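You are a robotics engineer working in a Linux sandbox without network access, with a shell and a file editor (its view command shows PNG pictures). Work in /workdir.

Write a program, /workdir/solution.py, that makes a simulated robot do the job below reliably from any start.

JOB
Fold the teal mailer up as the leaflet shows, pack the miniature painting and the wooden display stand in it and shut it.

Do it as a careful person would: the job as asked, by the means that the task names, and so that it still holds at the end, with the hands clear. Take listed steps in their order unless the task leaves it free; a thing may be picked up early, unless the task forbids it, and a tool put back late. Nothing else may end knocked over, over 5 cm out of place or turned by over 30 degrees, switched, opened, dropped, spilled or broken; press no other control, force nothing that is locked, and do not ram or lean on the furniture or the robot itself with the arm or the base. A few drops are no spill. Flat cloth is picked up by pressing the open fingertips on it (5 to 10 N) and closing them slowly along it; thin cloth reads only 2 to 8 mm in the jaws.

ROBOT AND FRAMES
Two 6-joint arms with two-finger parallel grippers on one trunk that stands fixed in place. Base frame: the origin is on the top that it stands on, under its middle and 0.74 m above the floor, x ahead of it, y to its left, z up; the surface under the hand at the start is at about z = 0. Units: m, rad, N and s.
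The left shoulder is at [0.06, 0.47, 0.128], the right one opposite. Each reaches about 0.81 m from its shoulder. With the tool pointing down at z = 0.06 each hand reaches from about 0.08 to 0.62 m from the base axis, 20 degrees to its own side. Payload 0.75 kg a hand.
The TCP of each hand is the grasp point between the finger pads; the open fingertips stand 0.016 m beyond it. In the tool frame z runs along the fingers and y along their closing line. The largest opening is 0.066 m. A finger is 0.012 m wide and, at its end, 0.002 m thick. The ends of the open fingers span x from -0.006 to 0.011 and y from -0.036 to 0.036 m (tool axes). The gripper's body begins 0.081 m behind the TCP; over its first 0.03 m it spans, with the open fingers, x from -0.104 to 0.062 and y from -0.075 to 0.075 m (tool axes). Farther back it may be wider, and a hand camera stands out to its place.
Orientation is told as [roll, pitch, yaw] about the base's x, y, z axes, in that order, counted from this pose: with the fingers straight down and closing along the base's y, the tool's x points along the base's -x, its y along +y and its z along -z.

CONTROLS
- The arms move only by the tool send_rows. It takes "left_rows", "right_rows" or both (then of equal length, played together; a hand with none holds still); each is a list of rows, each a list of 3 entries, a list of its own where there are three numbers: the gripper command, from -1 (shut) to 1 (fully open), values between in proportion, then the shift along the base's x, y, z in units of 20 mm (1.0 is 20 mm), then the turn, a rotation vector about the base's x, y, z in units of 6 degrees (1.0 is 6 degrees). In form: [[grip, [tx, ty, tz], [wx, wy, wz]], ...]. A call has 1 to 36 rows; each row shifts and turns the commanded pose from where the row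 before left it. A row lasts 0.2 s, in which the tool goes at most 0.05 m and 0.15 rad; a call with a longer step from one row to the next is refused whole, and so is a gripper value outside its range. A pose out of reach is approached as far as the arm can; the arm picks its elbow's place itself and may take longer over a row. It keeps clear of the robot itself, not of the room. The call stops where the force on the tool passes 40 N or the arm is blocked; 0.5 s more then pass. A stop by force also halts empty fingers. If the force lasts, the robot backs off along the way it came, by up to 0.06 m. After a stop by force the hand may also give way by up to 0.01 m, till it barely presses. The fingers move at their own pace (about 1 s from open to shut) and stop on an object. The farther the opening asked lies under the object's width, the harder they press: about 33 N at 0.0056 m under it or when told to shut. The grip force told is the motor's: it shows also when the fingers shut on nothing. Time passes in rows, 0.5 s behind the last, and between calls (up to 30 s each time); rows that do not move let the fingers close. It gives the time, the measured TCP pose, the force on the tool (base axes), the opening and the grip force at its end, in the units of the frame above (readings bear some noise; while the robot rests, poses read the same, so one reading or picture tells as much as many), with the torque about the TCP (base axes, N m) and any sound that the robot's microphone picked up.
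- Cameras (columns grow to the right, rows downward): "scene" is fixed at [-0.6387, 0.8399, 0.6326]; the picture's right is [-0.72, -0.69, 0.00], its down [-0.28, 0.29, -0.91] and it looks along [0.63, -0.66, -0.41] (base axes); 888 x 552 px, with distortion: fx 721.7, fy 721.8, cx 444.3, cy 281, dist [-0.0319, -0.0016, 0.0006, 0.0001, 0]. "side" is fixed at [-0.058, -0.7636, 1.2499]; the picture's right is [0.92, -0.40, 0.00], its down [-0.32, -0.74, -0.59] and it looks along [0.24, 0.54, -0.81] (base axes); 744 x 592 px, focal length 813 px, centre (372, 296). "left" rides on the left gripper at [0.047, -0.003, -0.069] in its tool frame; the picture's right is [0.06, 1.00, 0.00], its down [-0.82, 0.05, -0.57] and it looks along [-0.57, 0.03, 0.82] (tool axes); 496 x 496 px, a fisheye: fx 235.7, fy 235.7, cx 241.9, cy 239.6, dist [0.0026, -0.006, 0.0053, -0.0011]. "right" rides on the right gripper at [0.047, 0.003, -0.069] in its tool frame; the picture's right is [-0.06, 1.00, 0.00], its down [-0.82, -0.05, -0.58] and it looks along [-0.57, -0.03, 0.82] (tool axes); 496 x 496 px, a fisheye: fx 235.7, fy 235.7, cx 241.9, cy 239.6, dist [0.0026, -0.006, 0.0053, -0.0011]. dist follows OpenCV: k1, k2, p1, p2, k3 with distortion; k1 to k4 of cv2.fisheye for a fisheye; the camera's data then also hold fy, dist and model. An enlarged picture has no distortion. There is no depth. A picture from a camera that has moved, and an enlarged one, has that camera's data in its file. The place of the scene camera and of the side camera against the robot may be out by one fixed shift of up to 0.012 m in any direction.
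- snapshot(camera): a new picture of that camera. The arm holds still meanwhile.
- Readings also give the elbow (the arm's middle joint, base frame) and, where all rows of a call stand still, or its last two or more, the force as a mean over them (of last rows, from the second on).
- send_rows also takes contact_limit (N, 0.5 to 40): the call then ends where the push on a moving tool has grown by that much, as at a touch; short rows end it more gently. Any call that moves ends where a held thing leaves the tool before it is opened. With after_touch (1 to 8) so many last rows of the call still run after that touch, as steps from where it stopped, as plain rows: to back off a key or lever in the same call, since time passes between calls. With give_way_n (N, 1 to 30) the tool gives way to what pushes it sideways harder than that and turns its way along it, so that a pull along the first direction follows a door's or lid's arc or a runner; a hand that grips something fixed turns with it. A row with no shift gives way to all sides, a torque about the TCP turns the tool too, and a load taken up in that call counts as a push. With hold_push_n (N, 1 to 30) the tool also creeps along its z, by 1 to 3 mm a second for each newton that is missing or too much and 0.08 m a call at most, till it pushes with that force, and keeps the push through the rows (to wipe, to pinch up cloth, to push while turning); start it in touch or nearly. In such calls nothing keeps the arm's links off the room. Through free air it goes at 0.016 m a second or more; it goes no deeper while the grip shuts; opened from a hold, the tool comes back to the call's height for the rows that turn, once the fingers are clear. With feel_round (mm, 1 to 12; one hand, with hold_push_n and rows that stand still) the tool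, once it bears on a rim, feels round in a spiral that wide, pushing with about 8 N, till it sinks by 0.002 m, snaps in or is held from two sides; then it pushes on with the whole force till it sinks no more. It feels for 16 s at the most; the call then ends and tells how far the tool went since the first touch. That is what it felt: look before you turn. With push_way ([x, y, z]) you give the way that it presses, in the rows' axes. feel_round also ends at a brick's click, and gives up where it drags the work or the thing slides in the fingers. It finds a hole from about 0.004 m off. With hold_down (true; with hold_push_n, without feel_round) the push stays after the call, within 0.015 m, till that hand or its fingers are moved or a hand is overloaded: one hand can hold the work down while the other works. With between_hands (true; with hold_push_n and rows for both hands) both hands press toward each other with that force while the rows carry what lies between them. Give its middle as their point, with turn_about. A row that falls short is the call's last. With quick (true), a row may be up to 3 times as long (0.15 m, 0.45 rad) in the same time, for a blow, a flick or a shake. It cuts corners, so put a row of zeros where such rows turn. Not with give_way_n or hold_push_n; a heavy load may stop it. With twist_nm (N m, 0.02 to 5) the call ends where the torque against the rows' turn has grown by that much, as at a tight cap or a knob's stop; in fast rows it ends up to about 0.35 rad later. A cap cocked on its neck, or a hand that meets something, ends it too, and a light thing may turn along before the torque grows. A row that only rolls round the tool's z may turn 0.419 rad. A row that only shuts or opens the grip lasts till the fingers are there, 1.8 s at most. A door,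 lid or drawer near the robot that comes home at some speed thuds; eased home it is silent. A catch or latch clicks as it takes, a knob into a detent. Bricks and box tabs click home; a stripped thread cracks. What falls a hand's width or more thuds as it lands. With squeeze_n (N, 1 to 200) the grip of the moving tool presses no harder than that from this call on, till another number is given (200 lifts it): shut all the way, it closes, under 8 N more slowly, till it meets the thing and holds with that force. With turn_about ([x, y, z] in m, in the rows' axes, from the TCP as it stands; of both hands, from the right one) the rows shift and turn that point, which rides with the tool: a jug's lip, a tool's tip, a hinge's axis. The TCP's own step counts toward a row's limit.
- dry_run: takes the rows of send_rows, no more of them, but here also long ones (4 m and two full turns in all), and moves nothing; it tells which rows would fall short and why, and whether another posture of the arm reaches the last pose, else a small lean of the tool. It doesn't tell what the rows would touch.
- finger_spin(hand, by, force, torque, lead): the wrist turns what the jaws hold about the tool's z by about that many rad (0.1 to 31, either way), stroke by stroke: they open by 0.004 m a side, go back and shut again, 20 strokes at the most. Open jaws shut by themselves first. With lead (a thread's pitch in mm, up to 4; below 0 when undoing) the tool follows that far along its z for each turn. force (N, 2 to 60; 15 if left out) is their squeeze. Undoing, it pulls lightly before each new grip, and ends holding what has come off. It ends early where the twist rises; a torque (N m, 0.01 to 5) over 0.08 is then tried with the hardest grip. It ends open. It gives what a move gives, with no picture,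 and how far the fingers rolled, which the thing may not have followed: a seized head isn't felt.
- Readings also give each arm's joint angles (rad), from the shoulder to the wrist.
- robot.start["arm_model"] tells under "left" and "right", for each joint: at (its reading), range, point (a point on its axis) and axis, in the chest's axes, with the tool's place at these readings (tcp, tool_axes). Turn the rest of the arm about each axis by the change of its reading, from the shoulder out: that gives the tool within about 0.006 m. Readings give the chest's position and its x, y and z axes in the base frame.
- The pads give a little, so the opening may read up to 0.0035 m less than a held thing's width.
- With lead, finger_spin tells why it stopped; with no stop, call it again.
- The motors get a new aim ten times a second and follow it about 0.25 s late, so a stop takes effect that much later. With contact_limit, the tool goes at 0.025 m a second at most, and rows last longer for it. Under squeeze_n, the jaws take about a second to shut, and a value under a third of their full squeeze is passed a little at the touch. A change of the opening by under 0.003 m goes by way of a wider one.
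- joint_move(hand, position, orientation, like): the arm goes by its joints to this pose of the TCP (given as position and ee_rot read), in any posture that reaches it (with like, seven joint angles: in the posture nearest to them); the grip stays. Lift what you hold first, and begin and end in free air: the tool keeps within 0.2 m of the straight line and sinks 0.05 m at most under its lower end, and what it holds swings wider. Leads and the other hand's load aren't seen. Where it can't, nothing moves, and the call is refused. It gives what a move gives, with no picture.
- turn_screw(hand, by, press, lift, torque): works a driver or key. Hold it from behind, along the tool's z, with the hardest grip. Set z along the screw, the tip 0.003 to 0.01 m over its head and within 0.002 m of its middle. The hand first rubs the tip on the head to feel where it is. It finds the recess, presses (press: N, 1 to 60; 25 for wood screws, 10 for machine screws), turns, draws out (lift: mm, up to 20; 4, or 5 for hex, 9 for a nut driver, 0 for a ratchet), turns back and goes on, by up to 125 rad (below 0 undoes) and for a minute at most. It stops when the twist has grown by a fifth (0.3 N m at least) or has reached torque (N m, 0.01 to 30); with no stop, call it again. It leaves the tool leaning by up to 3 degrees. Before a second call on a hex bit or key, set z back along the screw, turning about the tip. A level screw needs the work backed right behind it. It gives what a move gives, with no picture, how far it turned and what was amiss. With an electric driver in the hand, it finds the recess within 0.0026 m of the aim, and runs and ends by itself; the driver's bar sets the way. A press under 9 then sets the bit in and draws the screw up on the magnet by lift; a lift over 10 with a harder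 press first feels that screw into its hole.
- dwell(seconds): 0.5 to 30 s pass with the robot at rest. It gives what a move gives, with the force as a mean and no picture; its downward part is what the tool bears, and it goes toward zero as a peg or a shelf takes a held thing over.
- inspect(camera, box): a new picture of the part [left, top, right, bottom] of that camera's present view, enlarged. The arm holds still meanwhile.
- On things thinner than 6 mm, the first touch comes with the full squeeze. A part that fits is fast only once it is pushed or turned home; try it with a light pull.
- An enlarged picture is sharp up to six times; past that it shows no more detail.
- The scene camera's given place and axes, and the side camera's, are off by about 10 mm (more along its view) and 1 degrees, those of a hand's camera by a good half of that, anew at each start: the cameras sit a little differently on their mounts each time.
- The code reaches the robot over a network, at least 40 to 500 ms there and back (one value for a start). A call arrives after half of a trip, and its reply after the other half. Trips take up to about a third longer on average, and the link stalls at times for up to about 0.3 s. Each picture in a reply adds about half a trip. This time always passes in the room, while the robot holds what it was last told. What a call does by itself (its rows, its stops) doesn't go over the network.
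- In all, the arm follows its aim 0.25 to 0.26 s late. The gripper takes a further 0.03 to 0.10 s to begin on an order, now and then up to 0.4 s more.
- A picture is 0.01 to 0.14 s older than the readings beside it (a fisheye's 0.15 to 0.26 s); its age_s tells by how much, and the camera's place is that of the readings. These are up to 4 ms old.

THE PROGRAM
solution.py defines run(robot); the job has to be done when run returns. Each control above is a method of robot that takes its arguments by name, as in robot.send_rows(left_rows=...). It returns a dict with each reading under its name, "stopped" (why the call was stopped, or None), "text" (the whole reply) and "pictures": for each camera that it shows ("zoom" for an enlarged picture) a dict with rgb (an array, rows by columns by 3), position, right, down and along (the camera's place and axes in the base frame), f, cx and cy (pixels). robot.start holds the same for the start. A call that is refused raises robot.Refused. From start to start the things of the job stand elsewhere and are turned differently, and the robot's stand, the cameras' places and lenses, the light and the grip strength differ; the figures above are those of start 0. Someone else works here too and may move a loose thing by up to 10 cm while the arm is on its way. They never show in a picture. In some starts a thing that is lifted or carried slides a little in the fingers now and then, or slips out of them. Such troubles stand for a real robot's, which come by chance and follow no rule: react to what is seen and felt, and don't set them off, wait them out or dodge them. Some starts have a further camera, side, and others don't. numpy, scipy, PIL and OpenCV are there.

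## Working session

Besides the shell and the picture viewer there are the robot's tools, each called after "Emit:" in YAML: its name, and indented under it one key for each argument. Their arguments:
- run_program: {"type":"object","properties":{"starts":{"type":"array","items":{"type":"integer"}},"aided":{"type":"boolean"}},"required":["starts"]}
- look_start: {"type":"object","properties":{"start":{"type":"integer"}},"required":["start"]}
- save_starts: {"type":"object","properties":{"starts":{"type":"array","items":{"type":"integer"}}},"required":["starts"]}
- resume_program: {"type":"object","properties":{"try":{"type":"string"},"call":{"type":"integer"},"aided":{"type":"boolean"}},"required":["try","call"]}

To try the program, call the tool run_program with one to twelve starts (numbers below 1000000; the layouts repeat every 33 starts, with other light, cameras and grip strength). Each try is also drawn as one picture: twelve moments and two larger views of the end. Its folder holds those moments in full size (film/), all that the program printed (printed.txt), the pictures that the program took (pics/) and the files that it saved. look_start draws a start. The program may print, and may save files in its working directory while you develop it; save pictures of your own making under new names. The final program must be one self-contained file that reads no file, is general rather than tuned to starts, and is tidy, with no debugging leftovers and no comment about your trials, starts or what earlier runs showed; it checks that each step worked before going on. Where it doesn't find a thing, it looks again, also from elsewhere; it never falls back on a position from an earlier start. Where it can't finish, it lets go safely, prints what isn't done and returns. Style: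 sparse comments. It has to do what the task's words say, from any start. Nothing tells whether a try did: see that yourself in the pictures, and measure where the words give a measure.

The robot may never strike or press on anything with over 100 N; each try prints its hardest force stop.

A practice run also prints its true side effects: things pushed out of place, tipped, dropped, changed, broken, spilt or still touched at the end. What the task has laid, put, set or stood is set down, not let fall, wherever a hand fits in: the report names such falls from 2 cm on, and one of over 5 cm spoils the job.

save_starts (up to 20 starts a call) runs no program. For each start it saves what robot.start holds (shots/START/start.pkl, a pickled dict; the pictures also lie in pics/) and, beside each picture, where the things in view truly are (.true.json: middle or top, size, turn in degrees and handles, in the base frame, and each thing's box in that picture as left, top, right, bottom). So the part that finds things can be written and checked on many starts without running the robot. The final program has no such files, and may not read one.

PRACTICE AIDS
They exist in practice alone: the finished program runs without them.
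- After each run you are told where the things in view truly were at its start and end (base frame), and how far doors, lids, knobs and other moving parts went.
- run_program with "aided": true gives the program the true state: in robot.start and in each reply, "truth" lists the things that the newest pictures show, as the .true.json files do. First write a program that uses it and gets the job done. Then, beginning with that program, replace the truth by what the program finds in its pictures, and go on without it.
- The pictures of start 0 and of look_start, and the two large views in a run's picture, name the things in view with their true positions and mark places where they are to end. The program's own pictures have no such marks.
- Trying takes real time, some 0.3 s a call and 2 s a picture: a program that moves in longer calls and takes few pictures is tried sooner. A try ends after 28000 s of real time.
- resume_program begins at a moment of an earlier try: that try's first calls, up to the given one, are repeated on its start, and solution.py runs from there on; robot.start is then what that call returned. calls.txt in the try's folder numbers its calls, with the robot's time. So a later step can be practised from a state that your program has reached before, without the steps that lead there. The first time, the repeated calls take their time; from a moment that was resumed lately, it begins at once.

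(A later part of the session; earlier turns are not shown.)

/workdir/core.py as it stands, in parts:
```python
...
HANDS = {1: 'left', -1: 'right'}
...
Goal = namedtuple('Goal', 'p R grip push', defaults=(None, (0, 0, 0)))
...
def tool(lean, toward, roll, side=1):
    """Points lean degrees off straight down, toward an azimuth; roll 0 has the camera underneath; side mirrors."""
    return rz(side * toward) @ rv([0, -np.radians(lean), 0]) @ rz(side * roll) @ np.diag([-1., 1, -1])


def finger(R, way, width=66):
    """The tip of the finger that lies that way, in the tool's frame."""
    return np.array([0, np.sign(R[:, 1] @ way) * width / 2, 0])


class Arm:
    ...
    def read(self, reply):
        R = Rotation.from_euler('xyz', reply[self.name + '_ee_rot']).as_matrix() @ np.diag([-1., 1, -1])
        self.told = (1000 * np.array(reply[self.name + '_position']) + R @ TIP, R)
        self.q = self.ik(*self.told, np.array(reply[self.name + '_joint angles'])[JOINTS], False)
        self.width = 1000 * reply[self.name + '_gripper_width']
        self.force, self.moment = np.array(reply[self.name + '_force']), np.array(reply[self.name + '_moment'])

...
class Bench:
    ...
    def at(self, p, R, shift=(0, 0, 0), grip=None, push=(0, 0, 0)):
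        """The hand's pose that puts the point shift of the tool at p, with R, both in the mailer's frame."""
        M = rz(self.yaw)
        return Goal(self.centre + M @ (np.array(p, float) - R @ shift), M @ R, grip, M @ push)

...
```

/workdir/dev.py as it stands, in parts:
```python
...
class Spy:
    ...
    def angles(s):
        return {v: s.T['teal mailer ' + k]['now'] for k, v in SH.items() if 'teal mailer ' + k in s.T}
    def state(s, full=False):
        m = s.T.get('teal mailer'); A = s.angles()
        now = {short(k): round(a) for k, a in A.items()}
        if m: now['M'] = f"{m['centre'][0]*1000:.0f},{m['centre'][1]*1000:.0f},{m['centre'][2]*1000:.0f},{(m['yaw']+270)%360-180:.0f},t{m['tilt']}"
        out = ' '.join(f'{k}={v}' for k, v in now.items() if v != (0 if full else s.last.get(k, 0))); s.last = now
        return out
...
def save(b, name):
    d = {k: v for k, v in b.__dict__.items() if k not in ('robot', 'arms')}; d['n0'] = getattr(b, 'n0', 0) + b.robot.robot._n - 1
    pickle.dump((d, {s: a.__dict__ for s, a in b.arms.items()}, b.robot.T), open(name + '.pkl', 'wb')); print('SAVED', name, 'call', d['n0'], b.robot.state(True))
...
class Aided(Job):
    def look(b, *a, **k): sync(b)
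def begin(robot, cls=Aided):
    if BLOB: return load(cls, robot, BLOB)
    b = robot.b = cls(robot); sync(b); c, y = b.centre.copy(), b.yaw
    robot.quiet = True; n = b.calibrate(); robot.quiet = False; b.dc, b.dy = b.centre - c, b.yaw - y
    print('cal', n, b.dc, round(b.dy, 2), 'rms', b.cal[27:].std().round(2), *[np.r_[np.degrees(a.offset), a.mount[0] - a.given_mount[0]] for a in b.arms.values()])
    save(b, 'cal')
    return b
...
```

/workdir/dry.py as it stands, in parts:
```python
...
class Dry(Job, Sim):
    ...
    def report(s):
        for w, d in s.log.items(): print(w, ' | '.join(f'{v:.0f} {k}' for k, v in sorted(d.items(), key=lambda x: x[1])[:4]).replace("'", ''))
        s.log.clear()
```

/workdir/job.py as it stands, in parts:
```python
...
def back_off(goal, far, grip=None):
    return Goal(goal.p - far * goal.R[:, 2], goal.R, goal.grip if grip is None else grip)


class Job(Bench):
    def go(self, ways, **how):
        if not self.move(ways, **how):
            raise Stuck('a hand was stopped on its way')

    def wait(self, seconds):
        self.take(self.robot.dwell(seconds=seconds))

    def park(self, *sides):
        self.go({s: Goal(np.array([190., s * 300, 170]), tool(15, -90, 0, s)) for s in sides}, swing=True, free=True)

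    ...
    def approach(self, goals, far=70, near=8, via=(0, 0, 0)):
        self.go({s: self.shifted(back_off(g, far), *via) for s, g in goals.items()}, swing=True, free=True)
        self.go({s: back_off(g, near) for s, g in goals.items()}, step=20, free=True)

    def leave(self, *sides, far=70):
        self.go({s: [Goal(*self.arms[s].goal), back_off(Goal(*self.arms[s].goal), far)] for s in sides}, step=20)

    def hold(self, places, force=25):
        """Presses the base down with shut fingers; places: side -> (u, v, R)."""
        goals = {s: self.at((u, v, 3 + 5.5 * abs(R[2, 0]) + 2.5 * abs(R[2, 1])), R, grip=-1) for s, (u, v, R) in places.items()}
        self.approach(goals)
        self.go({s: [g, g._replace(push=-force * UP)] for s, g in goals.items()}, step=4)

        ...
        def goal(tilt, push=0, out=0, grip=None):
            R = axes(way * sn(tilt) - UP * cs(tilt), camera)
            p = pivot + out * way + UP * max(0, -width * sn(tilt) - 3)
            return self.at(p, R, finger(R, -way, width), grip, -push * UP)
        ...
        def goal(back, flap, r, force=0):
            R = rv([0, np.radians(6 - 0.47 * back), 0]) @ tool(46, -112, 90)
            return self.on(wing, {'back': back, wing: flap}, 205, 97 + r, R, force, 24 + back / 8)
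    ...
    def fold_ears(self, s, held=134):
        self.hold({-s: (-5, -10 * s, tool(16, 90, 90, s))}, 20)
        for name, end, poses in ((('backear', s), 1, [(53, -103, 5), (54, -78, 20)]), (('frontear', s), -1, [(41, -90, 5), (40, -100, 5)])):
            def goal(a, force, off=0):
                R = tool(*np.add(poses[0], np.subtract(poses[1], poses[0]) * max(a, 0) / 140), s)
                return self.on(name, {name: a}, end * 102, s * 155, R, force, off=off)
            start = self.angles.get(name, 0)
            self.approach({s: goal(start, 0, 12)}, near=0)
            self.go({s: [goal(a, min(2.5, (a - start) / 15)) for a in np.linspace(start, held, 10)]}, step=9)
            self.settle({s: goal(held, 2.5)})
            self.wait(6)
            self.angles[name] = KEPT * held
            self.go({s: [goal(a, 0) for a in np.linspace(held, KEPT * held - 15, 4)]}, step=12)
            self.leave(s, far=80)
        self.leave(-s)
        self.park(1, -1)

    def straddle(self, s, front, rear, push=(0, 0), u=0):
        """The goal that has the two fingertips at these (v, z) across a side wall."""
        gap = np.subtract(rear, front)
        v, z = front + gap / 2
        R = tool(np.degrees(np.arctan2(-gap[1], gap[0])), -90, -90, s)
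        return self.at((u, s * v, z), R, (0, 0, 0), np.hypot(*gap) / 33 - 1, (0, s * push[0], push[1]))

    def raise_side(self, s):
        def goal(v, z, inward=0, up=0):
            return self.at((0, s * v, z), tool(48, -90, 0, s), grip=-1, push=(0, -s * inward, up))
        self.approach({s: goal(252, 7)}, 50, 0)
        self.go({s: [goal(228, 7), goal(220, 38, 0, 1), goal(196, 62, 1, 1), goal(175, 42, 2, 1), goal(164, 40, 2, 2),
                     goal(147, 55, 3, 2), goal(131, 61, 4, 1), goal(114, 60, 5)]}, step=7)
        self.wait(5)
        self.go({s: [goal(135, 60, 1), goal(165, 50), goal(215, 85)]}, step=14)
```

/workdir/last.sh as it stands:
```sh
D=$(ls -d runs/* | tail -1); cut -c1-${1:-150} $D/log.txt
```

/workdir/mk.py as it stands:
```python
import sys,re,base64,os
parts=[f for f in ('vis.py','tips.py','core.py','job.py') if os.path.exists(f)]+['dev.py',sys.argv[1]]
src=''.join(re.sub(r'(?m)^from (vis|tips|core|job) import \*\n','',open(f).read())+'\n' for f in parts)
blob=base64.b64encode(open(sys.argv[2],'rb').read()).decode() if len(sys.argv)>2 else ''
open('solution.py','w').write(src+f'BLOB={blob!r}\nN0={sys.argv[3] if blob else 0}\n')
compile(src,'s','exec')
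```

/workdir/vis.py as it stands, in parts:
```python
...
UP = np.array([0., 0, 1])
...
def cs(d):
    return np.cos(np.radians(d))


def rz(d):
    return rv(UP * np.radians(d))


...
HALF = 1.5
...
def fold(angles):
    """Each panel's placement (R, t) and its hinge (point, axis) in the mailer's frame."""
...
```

Emit:
resume_program:
  try: "039_start23"
  call: 121
  aided: true

```text
start 23: the program ran to its end; ended at 451 s after 66 calls; force stops 0; side effects: none; picture: runs/040_start23/film.png
truly, at the start (base frame, m): teal mailer middle [0.217, 0.042, 0.002], turned -84.0 degrees; miniature painting middle [0.35, 0.441, 0.008], turned 47.0 degrees; teal mailer inside top [0.221, 0.042, 0.003], turned -84.0 degrees; wooden display stand middle [0.066, -0.298, 0.008], turned -8.0 degrees; teal mailer right back ear middle [0.326, -0.083, 0.002], turned to 0.0 degrees (shut 90.0, open 0.0); teal mailer right lid wing middle [0.423, -0.059, 0.002], turned to 0.0 degrees (shut 90.0, open 0.0); teal mailer right outer wall middle [0.23, -0.098, 0.002], turned to 0.0 degrees (shut 90.0, open 0.0); teal mailer right wall top middle [0.233, -0.132, 0.002], turned to 0.0 degrees (shut 90.0, open 0.0); teal mailer back wall middle [0.314, 0.051, 0.002], turned to -0.0 degrees (shut 90.0, open 0.0); teal mailer right inner wall middle [0.237, -0.166, 0.002], turned to 0.0 degrees (shut 90.0, open 0.0); orange colour block middle [0.338, -0.24, 0.008], turned -7.0 degrees; teal mailer lid middle [0.41, 0.06, 0.002], turned to -0.0 degrees (shut 90.0, open 0.0); teal mailer right front ear middle [0.133, -0.102, 0.002], turned to -0.0 degrees (shut 90.0, open 0.0); teal mailer left back ear middle [0.3, 0.185, 0.002], turned to 0.0 degrees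 (shut 90.0, open 0.0); teal mailer tuck flap middle [0.503, 0.069, 0.002], turned to -0.0 degrees (shut 90.0, open 0.0); teal mailer left outer wall middle [0.203, 0.181, 0.002], turned to 0.0 degrees (shut 90.0, open 0.0)
truly, at the end (base frame, m): teal mailer middle [0.241, 0.02, 0.002], turned -88.0 degrees; miniature painting middle [0.35, 0.441, 0.008], turned 47.0 degrees; teal mailer inside top [0.245, 0.02, 0.003], turned -88.0 degrees; wooden display stand middle [0.066, -0.298, 0.008], turned -8.0 degrees; teal mailer left wall top middle [0.238, 0.103, 0.058], turned to 116.7 degrees (shut 90.0, open 0.0); teal mailer left outer wall middle [0.237, 0.117, 0.031], turned to 110.9 degrees (shut 90.0, open 0.0); teal mailer left inner wall middle [0.238, 0.082, 0.03], turned to 5.9 degrees (shut 90.0, open 0.0); teal mailer left front ear middle [0.157, 0.092, 0.028], turned to 172.0 degrees (shut 90.0, open 0.0); teal mailer left back ear middle [0.32, 0.098, 0.028], turned to 171.8 degrees (shut 90.0, open 0.0); teal mailer front wall middle [0.156, 0.017, 0.027], turned to 53.7 degrees (shut 90.0, open 0.0); teal mailer left lid wing middle [0.376, 0.144, 0.109], turned to 21.2 degrees (shut 90.0, open 0.0); teal mailer back wall middle [0.326, 0.023, 0.027], turned to 52.1 degrees (shut 90.0, open 0.0); teal mailer lid middle [0.386, 0.025, 0.102], turned to -0.4 degrees (shut 90.0, open 0.0); teal mailer right inner wall middle [0.248, -0.187, 0.013], turned to 21.0 degrees (shut 90.0, open 0.0); teal mailer right front ear middle [0.184, -0.093, 0.043], turned to 78.0 degrees (shut 90.0, open 0.0); teal mailer right back ear middle [0.306, -0.089, 0.043], turned to 78.7 degrees (shut 90.0, open 0.0)
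truly, parts that move: teal mailer right back ear turns from 90 (shut) to 0 (open) degrees: 0 at the start, 0 to 139.1 on the way, 78.7 at the end; teal mailer right lid wing turns from 90 (shut) to 0 (open) degrees: 0 at the start, 0 to 0 on the way, 0 at the end; teal mailer right outer wall turns from 90 (shut) to 0 (open) degrees: 0 at the start, -0.1 to 0.1 on the way, 0 at the end; teal mailer right wall top turns from 90 (shut) to 0 (open) degrees: 0 at the start, -0.7 to 0.9 on the way, 0 at the end; teal mailer back wall turns from 90 (shut) to 0 (open) degrees: -0 at the start, -0 to 71.9 on the way, 52.1 at the end; teal mailer right inner wall turns from 90 (shut) to 0 (open) degrees: 0 at the start, 0 to 45.9 on the way, 21 at the end; teal mailer lid turns from 90 (shut) to 0 (open) degrees: -0 at the start, -0.4 to 0.7 on the way, -0.4 at the end; teal mailer right front ear turns from 90 (shut) to 0 (open) degrees: -0 at the start, -1.2 to 139.8 on the way, 78 at the end
```

```bash
cd /workdir; sh last.sh 170
```

```text
F=78 B=70 lfe=-1 li=21 lw=21 rfe=-1 ri=21 M=242,4,2,4,t0
SAVED ears call 165 F=69 B=65 lfe=77 lbe=77 li=21 lw=21 rfe=79 rbe=79 ri=21 M=243,2,2,4,t0
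45 R[-1 -58 68] e[-1 -1 -3] F[-2 -4 0] w0  
46 R[0 -42 13] e[0 0 2] F[1 2 1] w0  
47 R[1 -40 3] e[1 0 0] F[0 -3 36] w0  
48 L[-2 291 41] e[-2 2 0] F[-1 1 1] w0  
49 L[0 252 7] e[0 0 0] F[-2 0 2] w0  
50 L[4 110 66] e[4 -4 6] F[-1 5 5] w0 lfe=102 lbe=100 lo=94 lt=1 li=23 
51 dwell lfe=104 lbe=102 lo=95
52 L[1 213 85] e[1 -2 0] F[2 -3 -2] w0 lfe=77 lbe=77 lo=52 
SAVED raised call 173 F=69 B=65 lfe=77 lbe=77 lo=52 lt=1 li=23 lw=21 rfe=79 rbe=79 ri=21 M=243,2,2,4,t0
53 L[0 216 82] e[0 -1 0] F[-1 2 -1] w45  
54 L[1 194 72] e[1 1 0] F[-1 2 0] w45  
55 L[0 120 71] e[0 -1 0] F[-2 5 0] w44 lfe=107 lbe=105 lo=96 lt=4 li=24 
56 L[1 105 66] e[1 1 0] F[-2 7 2] w45 F=67 B=64 lfe=139 lbe=131 lo=104 lt=11 li=34 
57 L[1 91 60] e[1 0 1] F[-1 6 5] w45 F=64 B=62 lfe=150 lbe=145 lo=109 lt=32 li=41 
58 R[1 -57 71] e[1 0 -1] F[0 0 -2] w0 F=61 B=58 lfe=146 lbe=141 lt=31 li=40 
59 R[-73 -296 170] e[1 2 0] F[2 2 2] w0 F=60 B=56 lfe=145 lbe=139 lo=110 lt=30 li=39 
60 L[1 83 60] e[1 -7 13] F[-3 7 20] w43 F=58 B=59 lfe=153 lbe=151 lo=113 lt=43 li=34 M=243,0,2,4,t0 
61 L[1 88 41] e[1 -6 13] F[0 -2 2] w33 F=53 B=51 lfe=168 lbe=167 lo=116 lt=78 li=36 rfe=78 M=241,14,2,2,t0 stopped in row 4 (left hand): the held thing left the tool; the
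62 L[1 89 42] e[1 -11 17] F[0 -3 25] w26 F=51 B=50 lfe=170 lbe=170 lo=117 lt=95 li=20 
63 L[1 94 44] e[1 -11 19] F[1 -4 15] w23 F=54 B=51 lfe=172 lbe=172 lo=113 lt=113 li=7 
64 L[1 94 44] e[1 -11 19] F[0 -4 17] w22 lt=120 li=-1 
65 dwell F=53 lt=141 li=-24
66 L[1 102 103] e[1 -3 3] F[0 -1 -3] w30 F=54 B=52 lo=111 lt=117 li=6 M=241,20,2,2,t0 
```

```bash
cd /workdir; python3 - <<'E'
s=open('job.py').read()
s=s.replace("goal(147, 55, 3, 2), goal(131, 61, 4, 1), goal(114, 60, 5)]","goal(147, 54, 2, 1), goal(131, 58, 3), goal(115, 57, 3)]")
a=s.index("    def straddle("); b=s.index("    def raise_side(")
s=s[:a]+'''    def straddle(self, s, outer, bend, lean, force=0, r=45, off=0):
        """One fingertip on the inner wall's outer face and the other outside the outer wall."""
        top = bend * min(0.5, 0.15 + bend / 400)
        Q, t = fold({('outer', s): outer, ('top', s): top, ('inner', s): bend - top})['inner', s][:2]
        p, R = Q @ (0, s * (178 + r), -off) + t, tool(lean, -90, -90, s)
        width = np.clip((111 - s * p[1]) / cs(lean), 0, 62) if bend > 85 else 62
        return self.at(p, R, finger(R, -s * V, width + 4 * (bend < 85)), width / 33 - 1, force * Q[:, 2])

'''+s[b:]
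open('job.py','w').write(s)
E
cat > t16.py <<'E'
def side(b, s):
    b.hold({-s: (0, -40 * s, tool(14, 90, 90, s))}, 22)
    b.raise_side(s); save(b, 'raised')
    g = lambda *a, **k: b.straddle(s, *a, **k)
    b.approach({s: g(52, 24, 15, off=14)}, 10, 0, (0, 20 * s, 0))
    for way in ([g(54, 26, 15, 1), g(70, 38, 15, 2)], [g(82, 56, 18, 2)], [g(87, 78, 15, 3)], [g(88, 100, 8, 3)], [g(89, 112, 5, 3)]):
        b.go({s: way}, step=7)
    b.leave(-s); b.park(-s)
    for way in ([g(90, 128, 2, 4)], [g(90, 145, 0, 4)], [g(90, 160, 0, 4)], [g(90, 172, 0, 4)], [g(90, 180, 0, 4)]):
        b.go({s: way}, step=5)
    R = tool(0, -90, -90, s)
    b.go({s: [b.at((0, 105 * s, 20), R, grip=-1, push=-5 * UP)] * 3}, squeeze_n=15)
    b.go({s: [b.at((0, 105 * s, 20), R, grip=-1, push=-12 * UP)] * 3}, squeeze_n=200)
    b.wait(2)
    b.go({s: [b.at((0, 105 * s, 20), R, grip=0)] * 4 + [b.at((0, 105 * s, 100), R)]}, step=15)
def main(robot):
    b = begin(robot); b.look(); print(robot.state(True))
    side(b, 1)
E
python3 mk.py t16.py runs/040_start23/ears.pkl 165
```

```text
(no output)
```

Emit:
resume_program:
  try: "040_start23"
  call: 165
  aided: true

```text
start 23: the program ran to its end; ended at 444 s after 20 calls; force stops 1, the hardest at 47 N; side effects: mailer left inner is still touched; picture: runs/041_start23/film.png
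truly, at the start (base frame, m): teal mailer middle [0.217, 0.042, 0.002], turned -84.0 degrees; miniature painting middle [0.35, 0.441, 0.008], turned 47.0 degrees; teal mailer inside top [0.221, 0.042, 0.003], turned -84.0 degrees; wooden display stand middle [0.066, -0.298, 0.008], turned -8.0 degrees; teal mailer right back ear middle [0.326, -0.083, 0.002], turned to 0.0 degrees (shut 90.0, open 0.0); teal mailer right lid wing middle [0.423, -0.059, 0.002], turned to 0.0 degrees (shut 90.0, open 0.0); teal mailer right outer wall middle [0.23, -0.098, 0.002], turned to 0.0 degrees (shut 90.0, open 0.0); teal mailer right wall top middle [0.233, -0.132, 0.002], turned to 0.0 degrees (shut 90.0, open 0.0); teal mailer back wall middle [0.314, 0.051, 0.002], turned to -0.0 degrees (shut 90.0, open 0.0); teal mailer right inner wall middle [0.237, -0.166, 0.002], turned to 0.0 degrees (shut 90.0, open 0.0); orange colour block middle [0.338, -0.24, 0.008], turned -7.0 degrees; teal mailer lid middle [0.41, 0.06, 0.002], turned to -0.0 degrees (shut 90.0, open 0.0); teal mailer right front ear middle [0.133, -0.102, 0.002], turned to -0.0 degrees (shut 90.0, open 0.0); teal mailer left back ear middle [0.3, 0.185, 0.002], turned to 0.0 degrees (shut 90.0, open 0.0); teal mailer tuck flap middle [0.503, 0.069, 0.002], turned to -0.0 degrees (shut 90.0, open 0.0); teal mailer left outer wall middle [0.203, 0.181, 0.002], turned to 0.0 degrees (shut 90.0, open 0.0)
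truly, at the end (base frame, m): teal mailer middle [0.246, -0.019, 0.002], turned -86.0 degrees; miniature painting middle [0.35, 0.441, 0.008], turned 47.0 degrees; teal mailer inside top [0.25, -0.019, 0.003], turned -86.0 degrees; wooden display stand middle [0.066, -0.298, 0.008], turned -8.0 degrees; teal mailer left wall top middle [0.24, 0.079, 0.067], turned to 7.7 degrees (shut 90.0, open 0.0); teal mailer left inner wall middle [0.242, 0.047, 0.069], turned to 77.4 degrees (shut 90.0, open 0.0); teal mailer left outer wall middle [0.239, 0.085, 0.033], turned to 98.0 degrees (shut 90.0, open 0.0); teal mailer left front ear middle [0.187, 0.069, 0.04], turned to 116.2 degrees (shut 90.0, open 0.0); teal mailer left back ear middle [0.292, 0.077, 0.04], turned to 114.6 degrees (shut 90.0, open 0.0); teal mailer left lid wing middle [0.344, 0.107, 0.125], turned to 21.2 degrees (shut 90.0, open 0.0); teal mailer front wall middle [0.168, -0.024, 0.03], turned to 67.6 degrees (shut 90.0, open 0.0); teal mailer back wall middle [0.324, -0.014, 0.031], turned to 68.4 degrees (shut 90.0, open 0.0); teal mailer lid middle [0.359, -0.012, 0.121], turned to 0.0 degrees (shut 90.0, open 0.0); teal mailer right inner wall middle [0.259, -0.226, 0.013], turned to 20.9 degrees (shut 90.0, open 0.0); teal mailer right front ear middle [0.202, -0.133, 0.041], turned to 78.7 degrees (shut 90.0, open 0.0); teal mailer tuck flap middle [0.393, -0.009, 0.207], turned to 0.2 degrees (shut 90.0, open 0.0)
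truly, parts that move: teal mailer right back ear turns from 90 (shut) to 0 (open) degrees: 0 at the start, 0 to 138.8 on the way, 79.3 at the end; teal mailer right lid wing turns from 90 (shut) to 0 (open) degrees: 0 at the start, 0 to 0 on the way, 0 at the end; teal mailer right outer wall turns from 90 (shut) to 0 (open) degrees: 0 at the start, 0 to 0.3 on the way, 0.3 at the end; teal mailer right wall top turns from 90 (shut) to 0 (open) degrees: 0 at the start, 0 to 0 on the way, 0 at the end; teal mailer back wall turns from 90 (shut) to 0 (open) degrees: -0 at the start, -0 to 71.3 on the way, 68.4 at the end; teal mailer right inner wall turns from 90 (shut) to 0 (open) degrees: 0 at the start, 0 to 21.1 on the way, 20.9 at the end; teal mailer lid turns from 90 (shut) to 0 (open) degrees: -0 at the start, -0 to 0.6 on the way, 0 at the end; teal mailer right front ear turns from 90 (shut) to 0 (open) degrees: -0 at the start, -1.2 to 139.2 on the way, 78.7 at the end
```

```bash
cd /workdir; sh last.sh 170
```

```text
F=69 B=65 lfe=77 lbe=78 li=21 lw=21 rfe=79 rbe=80 ri=21 M=242,3,2,4,t0
1 R[0 -59 69] e[0 -2 -3] F[-1 -3 1] w0 B=66 
2 R[-1 -41 13] e[-1 1 1] F[1 0 1] w0  
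3 R[-1 -41 3] e[-1 -1 0] F[-1 -1 27] w0  
4 L[-2 291 40] e[-2 2 0] F[1 0 1] w0  
5 L[0 252 7] e[0 0 0] F[-2 1 2] w0  
6 L[2 114 60] e[2 -1 3] F[-2 5 2] w0 lfe=93 lbe=93 lo=91 lt=1 li=23 
7 dwell lfe=96 lbe=95 lo=92
8 L[1 214 85] e[1 -1 0] F[3 -2 -1] w0 lfe=77 lbe=78 lo=50 
SAVED raised call 173 F=69 B=66 lfe=77 lbe=78 lo=50 lt=1 li=23 lw=21 rfe=79 rbe=80 ri=21 M=242,3,2,4,t0
9 L[0 230 98] e[0 -1 0] F[-2 3 -1] w62  
10 L[1 210 88] e[1 1 0] F[-2 3 0] w62  
11 L[0 150 102] e[0 -1 0] F[-1 5 -1] w62 lfe=83 lbe=82 lo=75 lt=3 li=26 
12 L[0 116 90] e[0 0 -1] F[-1 5 0] w62 lfe=95 lbe=95 lo=92 lt=6 li=31 
13 L[0 98 75] e[0 0 0] F[-1 5 4] w62 lfe=107 lbe=105 lo=96 lt=14 li=52 
14 L[1 89 72] e[1 3 10] F[-7 19 20] w48 lfe=110 lbe=108 lo=97 lt=12 li=65 M=243,3,2,4,t0 
15 L[1 86 70] e[1 -1 18] F[-7 22 28] w48 F=67 B=67 lfe=118 lbe=114 lo=100 lt=14 
16 R[1 -57 71] e[1 0 -1] F[-1 1 -3] w0 F=66 B=68 lfe=120 lbe=116 lt=10 li=72 M=244,-3,2,4,t0 
17 R[-71 -299 171] e[2 1 1] F[1 2 1] w0 F=67 B=69 lfe=122 lbe=119 lt=11 li=73 
18 L[2 77 66] e[2 -12 26] F[-3 8 29] w46 F=68 lfe=123 lbe=120 lt=10 li=74 M=244,-4,2,4,t0 
19 L[2 73 67] e[2 -20 36] F[-3 1 35] w37 lfe=122 lbe=119 li=76 
20 L[4 73 69] e[4 -25 45] F[-1 2 3] w46 B=68 lfe=117 lbe=116 lo=98 lt=8 li=78 rbe=79 M=246,-17,2,4,t0 stopped in row 2 (left hand): the force on the tool passed its limit
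    ~~~~^^^^^^
  File "solution.py", line 789, in side
    b.go({s: way}, step=5)
    ~~~~^^^^^^^^^^^^^^^^^^
  File "solution.py", line 558, in go
    raise Stuck('a hand was stopped on its way')
<run_path>.Stuck: a hand was stopped on its way
```

```bash
cd /workdir; python3 - <<'E'
s=open('job.py').read()
s=s.replace("""goal(147, 54, 2, 1), goal(131, 58, 3), goal(115, 57, 3)]}, step=7)
        self.wait(5)
        self.go({s: [goal(135, 60, 1), goal(165, 50), goal(215, 85)]}, step=14)""","""goal(147, 54, 2, 1), goal(131, 57, 2)]}, step=7)
        self.wait(5)
        self.go({s: [goal(150, 52, 1), goal(175, 42), goal(225, 75)]}, step=14)""")
s=s.replace("width = np.clip((111 - s * p[1]) / cs(lean), 0, 62) if bend > 85 else 62","width = np.clip((110 + 58 * cs(outer) - s * p[1]) / cs(lean), 0, 62) if bend > 70 else 62")
s=s.replace("top = bend * min(0.5, 0.15 + bend / 400)","top = bend * min(0.5, 0.03 + bend / 380)")
s+='''
    def pin_ear(self, s, wall):
        """Pinches an ear and presses it onto the base, which stands its wall upright."""
        name, end = (wall + 'ear', s), 1 if wall == 'back' else -1

        def goal(a, e, grip, push=0):
            Q, t = fold({wall: a, name: e})[name][:2]
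            R = rz(end * s * (e - 90)) @ tool(11 + 11 * end, 0, 180)
            return self.at(Q @ (end * 94, s * 147, HALF) + t, R, (0, 0, 0), grip, -push * UP)
        a, e = self.angles[wall], self.angles[name]
        self.approach({s: goal(a, e, 0.1)}, 75, 0)
        self.go({s: goal(a, e, -1)})
        self.go({s: [goal(k, 90, -1, 5) for k in np.linspace(a, 91, 4)[1:]] + [goal(91, 90, -1, 12)]}, step=4)

    def let_go(self, s, grip=0.1, far=75):
        p, R = self.arms[s].goal
        self.go({s: [Goal(p, R, grip)] * 3 + [back_off(Goal(p, R), far)]}, step=20)
'''
open('job.py','w').write(s)
E
cat > t16.py <<'E'
def side(b, s):
    b.hold({-s: (0, -40 * s, tool(14, 90, 90, s))}, 22)
    b.raise_side(s); b.leave(-s); b.look(); save(b, 'raised'); b.robot.quiet = False
    b.pin_ear(-s, 'back')
    g = lambda *a, **k: b.straddle(s, *a, **k)
    b.approach({s: g(40, 24, 15, 0, 50, 18)}, 10, 0, (0, 20 * s, 0))
    for way in ([g(42, 26, 15, 1, 52), g(60, 36, 15, 2, 52), g(72, 52, 18, 2, 52)], [g(78, 72, 24, 2, 50)], [g(86, 84, 18, 3, 48)], [g(89, 98, 10, 3)], [g(89, 112, 5, 3)],
                [g(90, 128, 2, 4)], [g(90, 145, 0, 4)], [g(90, 160, 0, 4)], [g(90, 172, 0, 4)], [g(90, 180, 0, 4)]):
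        b.go({s: way}, step=5)
    R = tool(0, -90, -90, s)
    b.go({s: [b.at((0, 105 * s, 20), R, grip=-1, push=-5 * UP)] * 3}, squeeze_n=15)
    b.go({s: [b.at((0, 105 * s, 20), R, grip=-1, push=-12 * UP)] * 3}, squeeze_n=200)
    b.wait(2); b.let_go(-s); b.let_go(s)
def main(robot):
    b = begin(robot); b.look(); print(robot.state(True)); robot.quiet = True
    side(b, 1)
E
cat > d2.py <<'E'
from dry import *
exec(open('t16.py').read())
s=Dry(242,3,2); s.angles={'back':68,'front':77,('wing',1):23,**{(n,h):78 for n in ('frontear','backear') for h in HANDS}}; s.checking=False; s.park(1,-1); s.checking=True; s.wait=lambda t:0; save=lambda *a:0
side(s,1); s.report()
E
python3 d2.py 2>&1 | cut -c1-170; python3 mk.py t16.py runs/040_start23/ears.pkl 165
```

```text
side:6 -3 R fin+1 (backear, -1) | 3 R fin+1 (frontear, -1)
```

```bash
cd /workdir && ls && wc -l vis.py core.py job.py dev.py t16.py mk.py sim.py && cat core.py
```

```text
calfit.pkl
core.py
d1.py
d2.py
d3.py
dev.py
dry.py
e1.py
e10.py
e2.py
e3.py
e4.py
e5.py
e6.py
e7.py
e8.py
e9.py
geo.py
id1.py
id2.py
job.py
kin.py
last.sh
lay.py
lib0.py
lib1.py
mk.py
mk.sh
mont.py
pics
poses.pkl
rect.py
rect2.py
runs
shots
sil.py
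sim.py
solution.py
start0
summ.py
t1.py
t10.py
t11.py
t12.py
t13.py
t14.py
t15.py
t16.py
t2.py
t3.py
t4.py
t4b.py
t5.py
t6.py
t7.py
t8.py
t9.py
tips.py
trk.pkl
vis.py
  257 vis.py
  264 core.py
  184 job.py
   66 dev.py
   16 t16.py
    6 mk.py
   84 sim.py
  877 total
from vis import *
from tips import *
import re
from collections import namedtuple
from scipy.optimize import least_squares

HANDS = {1: 'left', -1: 'right'}
JOINTS = [0, 1, 3, 4, 5, 6]
TIP = np.array([4, 0, 15.5])
TIP_CORNERS = np.array([(9, -1, 15.1), (-1.1, -1, 15.2), (9, 1, 15.1), (-1.1, 1, 15.2)])
STICTION = np.array([2.7, 3.7, 6.3, 1.8, 3, 1.5]) * 1e-3
STIFFNESS = np.array([80, 280, 250, 80, 180, 40])
Goal = namedtuple('Goal', 'p R grip push', defaults=(None, (0, 0, 0)))


class Stuck(Exception):
    pass


def axes(z, x):
    z = unit(z)
    x = unit(np.array(x, float) - z * (z @ x))
    return np.array([x, np.cross(z, x), z]).T


def tool(lean, toward, roll, side=1):
    """Points lean degrees off straight down, toward an azimuth; roll 0 has the camera underneath; side mirrors."""
    return rz(side * toward) @ rv([0, -np.radians(lean), 0]) @ rz(side * roll) @ np.diag([-1., 1, -1])


def finger(R, way, width=66):
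    """The tip of the finger that lies that way, in the tool's frame."""
    return np.array([0, np.sign(R[:, 1] @ way) * width / 2, 0])


class Arm:
    """Kinematics of the fingertips' middle; offset turns joint readings into true angles."""

    def __init__(self, start, side):
        self.side, self.name = side, HANDS[side]
        model = start['arm_model'][self.name]
        C, c = np.array(start['chest axes']).T, np.array(start['chest position'])
        self.zero, self.range = np.array(model['at'])[JOINTS], np.array(model['range'])[JOINTS]
        self.points = 1000 * (np.array(model['point'])[JOINTS] @ C.T + c)
        self.axes = np.array([unit(C @ a) for a in np.array(model['axis'])[JOINTS]])
        self.skews = [np.cross(np.eye(3), a) for a in self.axes]
        self.tool = Rotation.from_matrix(C @ np.array(model['tool_axes']).T).as_matrix()
        self.tip = 1000 * (C @ model['tcp'] + c) + self.tool @ TIP
        self.offset, self.heading, self.grip = np.zeros(6), np.zeros(6), 1.
        self.read(start)
        self.halt()
        self.sent = self.fk(self.lead(self.q))
        p, R = self.told
        view = View(start['pictures'][self.name])
        self.mount = self.given_mount = ((view.p - p) @ R, R.T @ view.R)

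    def read(self, reply):
        R = Rotation.from_euler('xyz', reply[self.name + '_ee_rot']).as_matrix() @ np.diag([-1., 1, -1])
        self.told = (1000 * np.array(reply[self.name + '_position']) + R @ TIP, R)
        self.q = self.ik(*self.told, np.array(reply[self.name + '_joint angles'])[JOINTS], False)
        self.width = 1000 * reply[self.name + '_gripper_width']
        self.force, self.moment = np.array(reply[self.name + '_force']), np.array(reply[self.name + '_moment'])

    def halt(self):
        self.sent, self.aim = self.told, self.q.copy()
        self.drift, self.push, self.extra = np.zeros(6), np.zeros(3), np.zeros(3)

    def links(self, q):
        R, t, P, A = np.eye(3), np.zeros(3), np.zeros((6, 3)), np.zeros((6, 3))
        for j, (K, d) in enumerate(zip(self.skews, q - self.zero)):
            P[j], A[j] = R @ self.points[j] + t, R @ self.axes[j]
            R = R @ (np.eye(3) + np.sin(d) * K + (1 - np.cos(d)) * K @ K)
            t = P[j] - R @ self.points[j]
        return R @ self.tip + t, R @ self.tool, P, A

    def fk(self, q):
        return self.links(q)[:2]

    def ik(self, p, R, q, bounded=True):
        """Where a joint comes to its end, the tip keeps its place and the tool's direction gives."""
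        q = np.array(q, float)
        low, high = self.range.T + self.offset + [[0.07, 0.07, 0.3, 0.07, 0.07, 0.07], [-0.07] * 6] if bounded else (-9, 9)
        for _ in range(40):
            q = np.clip(q, low, high)
            a, Q, P, A = self.links(q)
            e, J = np.r_[p - a, 20 * lg(R @ Q.T)], np.c_[np.cross(A, a - P), 20 * A].T
            for _ in range(2):
                d = np.linalg.solve(J.T @ J + 0.01 * np.eye(6), J.T @ e)
                J[:, (q <= low) & (d < 0) | (q >= high) & (d > 0)] = 0
            if np.abs(d).max() < 2e-5:
                break
            q += d * min(1, 0.4 / np.abs(d).max())
        return np.clip(q, low, high)

    def posture(self, p, R):
        d = p - self.points[0]
        q = self.ik(p, R, [self.axes[0, 2] * np.arctan2(d[1], d[0]), 0.2, 1.2, 0, 1.4, 0], False)
        if q[4] < 0:
            q[3:] = q[3] + np.pi, -q[4], q[5] + np.pi
        return self.ik(p, R, (q + np.pi) % (2 * np.pi) - np.pi)

    def reaches(self, p, R, q):
        a, A = self.fk(q)
        return np.linalg.norm(a - p) < 3 and np.linalg.norm(lg(A @ R.T)) < 0.3

    @property
    def pose(self):
        return self.fk(self.q + self.offset)

    @property
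    def goal(self):
        return self.fk(self.aim + self.offset)

    def camera(self, q=None):
        p, R = self.fk((self.q if q is None else q) + self.offset)
        return p + R @ self.mount[0], R @ self.mount[1]

    def plan(self, way, step, swing):
        """Joint angles, grip and push, row by row: along straight lines, or with swing by the joints."""
        q, grip, push, out = self.aim + self.offset, self.grip, self.push, []
        for goal in way:
            p1, R1, grip1, push1 = Goal(*goal)
            p0, R0 = self.fk(q)
            w, grip1 = lg(R1 @ R0.T), grip if grip1 is None else grip1
            n = max(np.linalg.norm(p1 - p0) / step, np.linalg.norm(w) / 0.12, np.linalg.norm(push1 - push) / 6, 1e-3)
            if swing:
                q0, q1 = q, self.posture(p1, R1)
                n = max(n, np.abs(q1 - q0).max() / 0.25)
                path = [self.fk(q0 + (q1 - q0) * s) for s in np.linspace(0, 1, 13)]
                for (a, A), (b, B) in zip(path, path[1:]):
                    n = max(n, 12 * np.linalg.norm(b - a) / 42, 12 * np.linalg.norm(lg(B @ A.T)) / 0.13)
            for s in np.linspace(0, 1, int(np.ceil(n)) + 1)[1:]:
                q = q0 + (q1 - q0) * s if swing else self.ik(p0 + (p1 - p0) * s, rv(w * s) @ R0, q)
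                out.append((q - self.offset, grip + (grip1 - grip) * s, push + (push1 - push) * s))
            grip, push = out[-1][1:]
            if not self.reaches(p1, R1, q):
                raise Stuck(f'the {self.name} hand does not reach {p1.round()}')
        return out

    def lead(self, q):
        """The angles to ask for so that the soft joints come to rest at q despite weight, friction and the push."""
        tip, _, P, A = self.links(q)
        load = np.zeros(6)
        for j, masses in ((1, [(1, P[2]), (0.6, P[4]), (0.5, tip)]), (2, [(0.6, P[4]), (0.5, tip)])):
            load[j] = sum(m * np.cross(UP, c - P[j]) @ A[j] for m, c in masses) / 1000
        give = np.cross(A, tip - P) @ self.push / 1000 / STIFFNESS
        return q - 0.023 * load + give + self.heading * (STICTION + [0, 0.0134 * abs(load[1]), 0, 0, 0, 0])

    def learn(self, most):
        (p, R), (a, A) = self.told, self.fk(self.aim)
        if np.linalg.norm(p - a) < most:
            self.drift += np.r_[p - a, 0.5 * lg(R @ A.T)]

    def row(self, q, grip, push):
        self.heading = np.clip(self.heading + (q - self.aim) / 0.002, -1, 1)
        self.aim, self.grip, self.push = q, grip, push
        (p0, R0), (p1, R1) = self.sent, self.fk(self.lead(q))
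        p1, R1 = p1 + self.extra - self.drift[:3], rv(-self.drift[3:]) @ R1
        d, w = p1 - R1 @ TIP - p0 + R0 @ TIP, lg(R1 @ R0.T)
        k = min(1, 49 / (np.linalg.norm(d) + 1e-9), 0.148 / (np.linalg.norm(w) + 1e-9))
        R1 = rv(k * w) @ R0
        self.sent = (p0 + k * d + (R1 - R0) @ TIP, R1)
        return [float(np.clip(grip, -1, 1)), (k * d / 20).tolist(), (np.degrees(k * w) / 6).tolist()]


class Bench:
    def __init__(self, robot):
        self.robot = robot
        self.arms = {side: Arm(robot.start, side) for side in HANDS}
        self.centre, self.yaw, self.angles = np.zeros(3), 0., {}
        self.said, self.carrying = '', False

    def take(self, reply):
        for arm in self.arms.values():
            if arm.name + '_position' in reply:
                arm.read(reply)
        return reply

    def move(self, ways, step=35, swing=False, free=False, keep=False, **limits):
        """ways: side -> poses. free: the hands end in the air, so what they lack there is sag."""
        plans = {s: self.arms[s].plan(way if isinstance(way, list) else [way], step, swing) for s, way in ways.items()}
        n = max(map(len, plans.values()))
        for s in () if keep else plans:
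            self.arms[s].extra = np.zeros(3)
        i = 0
        while i < n:
            rows = {HANDS[s] + '_rows': [self.arms[s].row(*plan[min(k, len(plan) - 1)]) for k in range(i, min(i + 36, n))]
                    for s, plan in plans.items()}
            reply = self.take(self.robot.send_rows(**rows, **limits))
            self.said = reply['text']
            brushed = not self.carrying and re.search(r'in row (\d+).*held thing left', reply['stopped'] or '')
            i += int(brushed[1]) if brushed else 36
            if reply['stopped'] or 'out of reach' in self.said:
                for s in plans:
                    self.arms[s].halt()
                if not brushed:
                    return False
        for s in plans if free else ():
            self.arms[s].learn(np.inf if swing else 8)
        return True

    def settle(self, goals, tries=3, within=1.2):
        """Adds to the commands what the loaded hands still lack; the next move begins without it again."""
        for _ in range(tries):
            lack = {s: self.arms[s].goal[0] - self.arms[s].pose[0] for s in goals}
            if max(map(np.linalg.norm, lack.values())) < within:
                break
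            for s, d in lack.items():
                self.arms[s].extra += d * min(1, 8 / np.linalg.norm(d))
            if not self.move(goals, keep=True):
                return False
        return True

    def at(self, p, R, shift=(0, 0, 0), grip=None, push=(0, 0, 0)):
        """The hand's pose that puts the point shift of the tool at p, with R, both in the mailer's frame."""
        M = rz(self.yaw)
        return Goal(self.centre + M @ (np.array(p, float) - R @ shift), M @ R, grip, M @ push)

    def local(self, p, R):
        M = rz(self.yaw)
        return (p - self.centre) @ M, M.T @ R

    def snap(self, camera, wait=True):
        if wait:
            self.take(self.robot.dwell(seconds=0.5))
        return View(self.robot.snapshot(camera=camera)['pictures'][camera])

    def calibrate(self):
        """Finds the joints' offsets, the hand cameras' mounts and the blank's place from views of the blank."""
        shots, corners, x = [], {}, np.zeros(27)
        centre, yaw = self.centre.copy(), self.yaw
        scale = np.r_[30, 30, 10, np.tile(np.r_[np.radians([1, 1, 1, 3, 3, 3]), 6, 3, 6, np.radians([0.7] * 3)], 2)]

        def misfit(x):
            y = x * scale
            self.centre, self.yaw = centre + [*y[:2], 0], yaw + y[2]
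            for arm, z in zip(self.arms.values(), y[3:].reshape(2, 12)):
                arm.offset = z[:6]
                arm.mount = (arm.given_mount[0] + z[6:9], rv(z[9:]) @ arm.given_mount[1])
            out = [x]
            for arm, q, _, found, weight in shots:
                p, R = self.local(*arm.camera(q))
                out.append(weight @ np.r_[found['p'] - p, lg(found['R'] @ R.T)])
            for arm, (view, px) in corners.items():
                tips = TIP_CORNERS * [1, 33, 1] - TIP
                out.append((view.project((tips - arm.mount[0]) @ arm.mount[1]) - px).ravel() / 0.6)
            return np.concatenate(out)
        for k, (u, v, z, lean, turn) in enumerate([(110, 150, 130, (0, -0.2), 20), (40, 170, 50, (0.1, -0.7), 70),
                                                   (130, 130, 70, (0.3, -0.3), -40), (40, 130, 40, (-0.2, 0), 0),
                                                   (80, 130, 60, (0.3, -0.4), 110)]):
            self.move({s: self.at((u, s * v, z), axes((lean[0], s * lean[1], -1), (-cs(turn), -s * sn(turn), 0)))
                       for s in HANDS}, swing=True, free=True)
            for s, arm in self.arms.items():
                view = self.snap(arm.name, s > 0)
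                found = fit(view, *self.local(*arm.camera())[::-1], {}, {}, 10, 4, (30, 24, 16, 10, 6, 4, 3)[min(2 * k, 2):])
                if found['matched'] > max(60, 0.6 * found['shown']):
                    cov = found['cov'] + np.diag(np.r_[[0.4] * 3, np.radians([0.12] * 3)] ** 2)
                    shots.append((arm, arm.q, view, found, np.linalg.cholesky(np.linalg.inv(cov)).T))
                views = [shot[2] for shot in shots if shot[0] is arm]
                if len(views) > 3:
                    corners[arm] = (view, tip_corners(views))
            x = least_squares(misfit, x, loss='soft_l1', f_scale=2).x
            self.cal = misfit(x)
        return len(shots)
```

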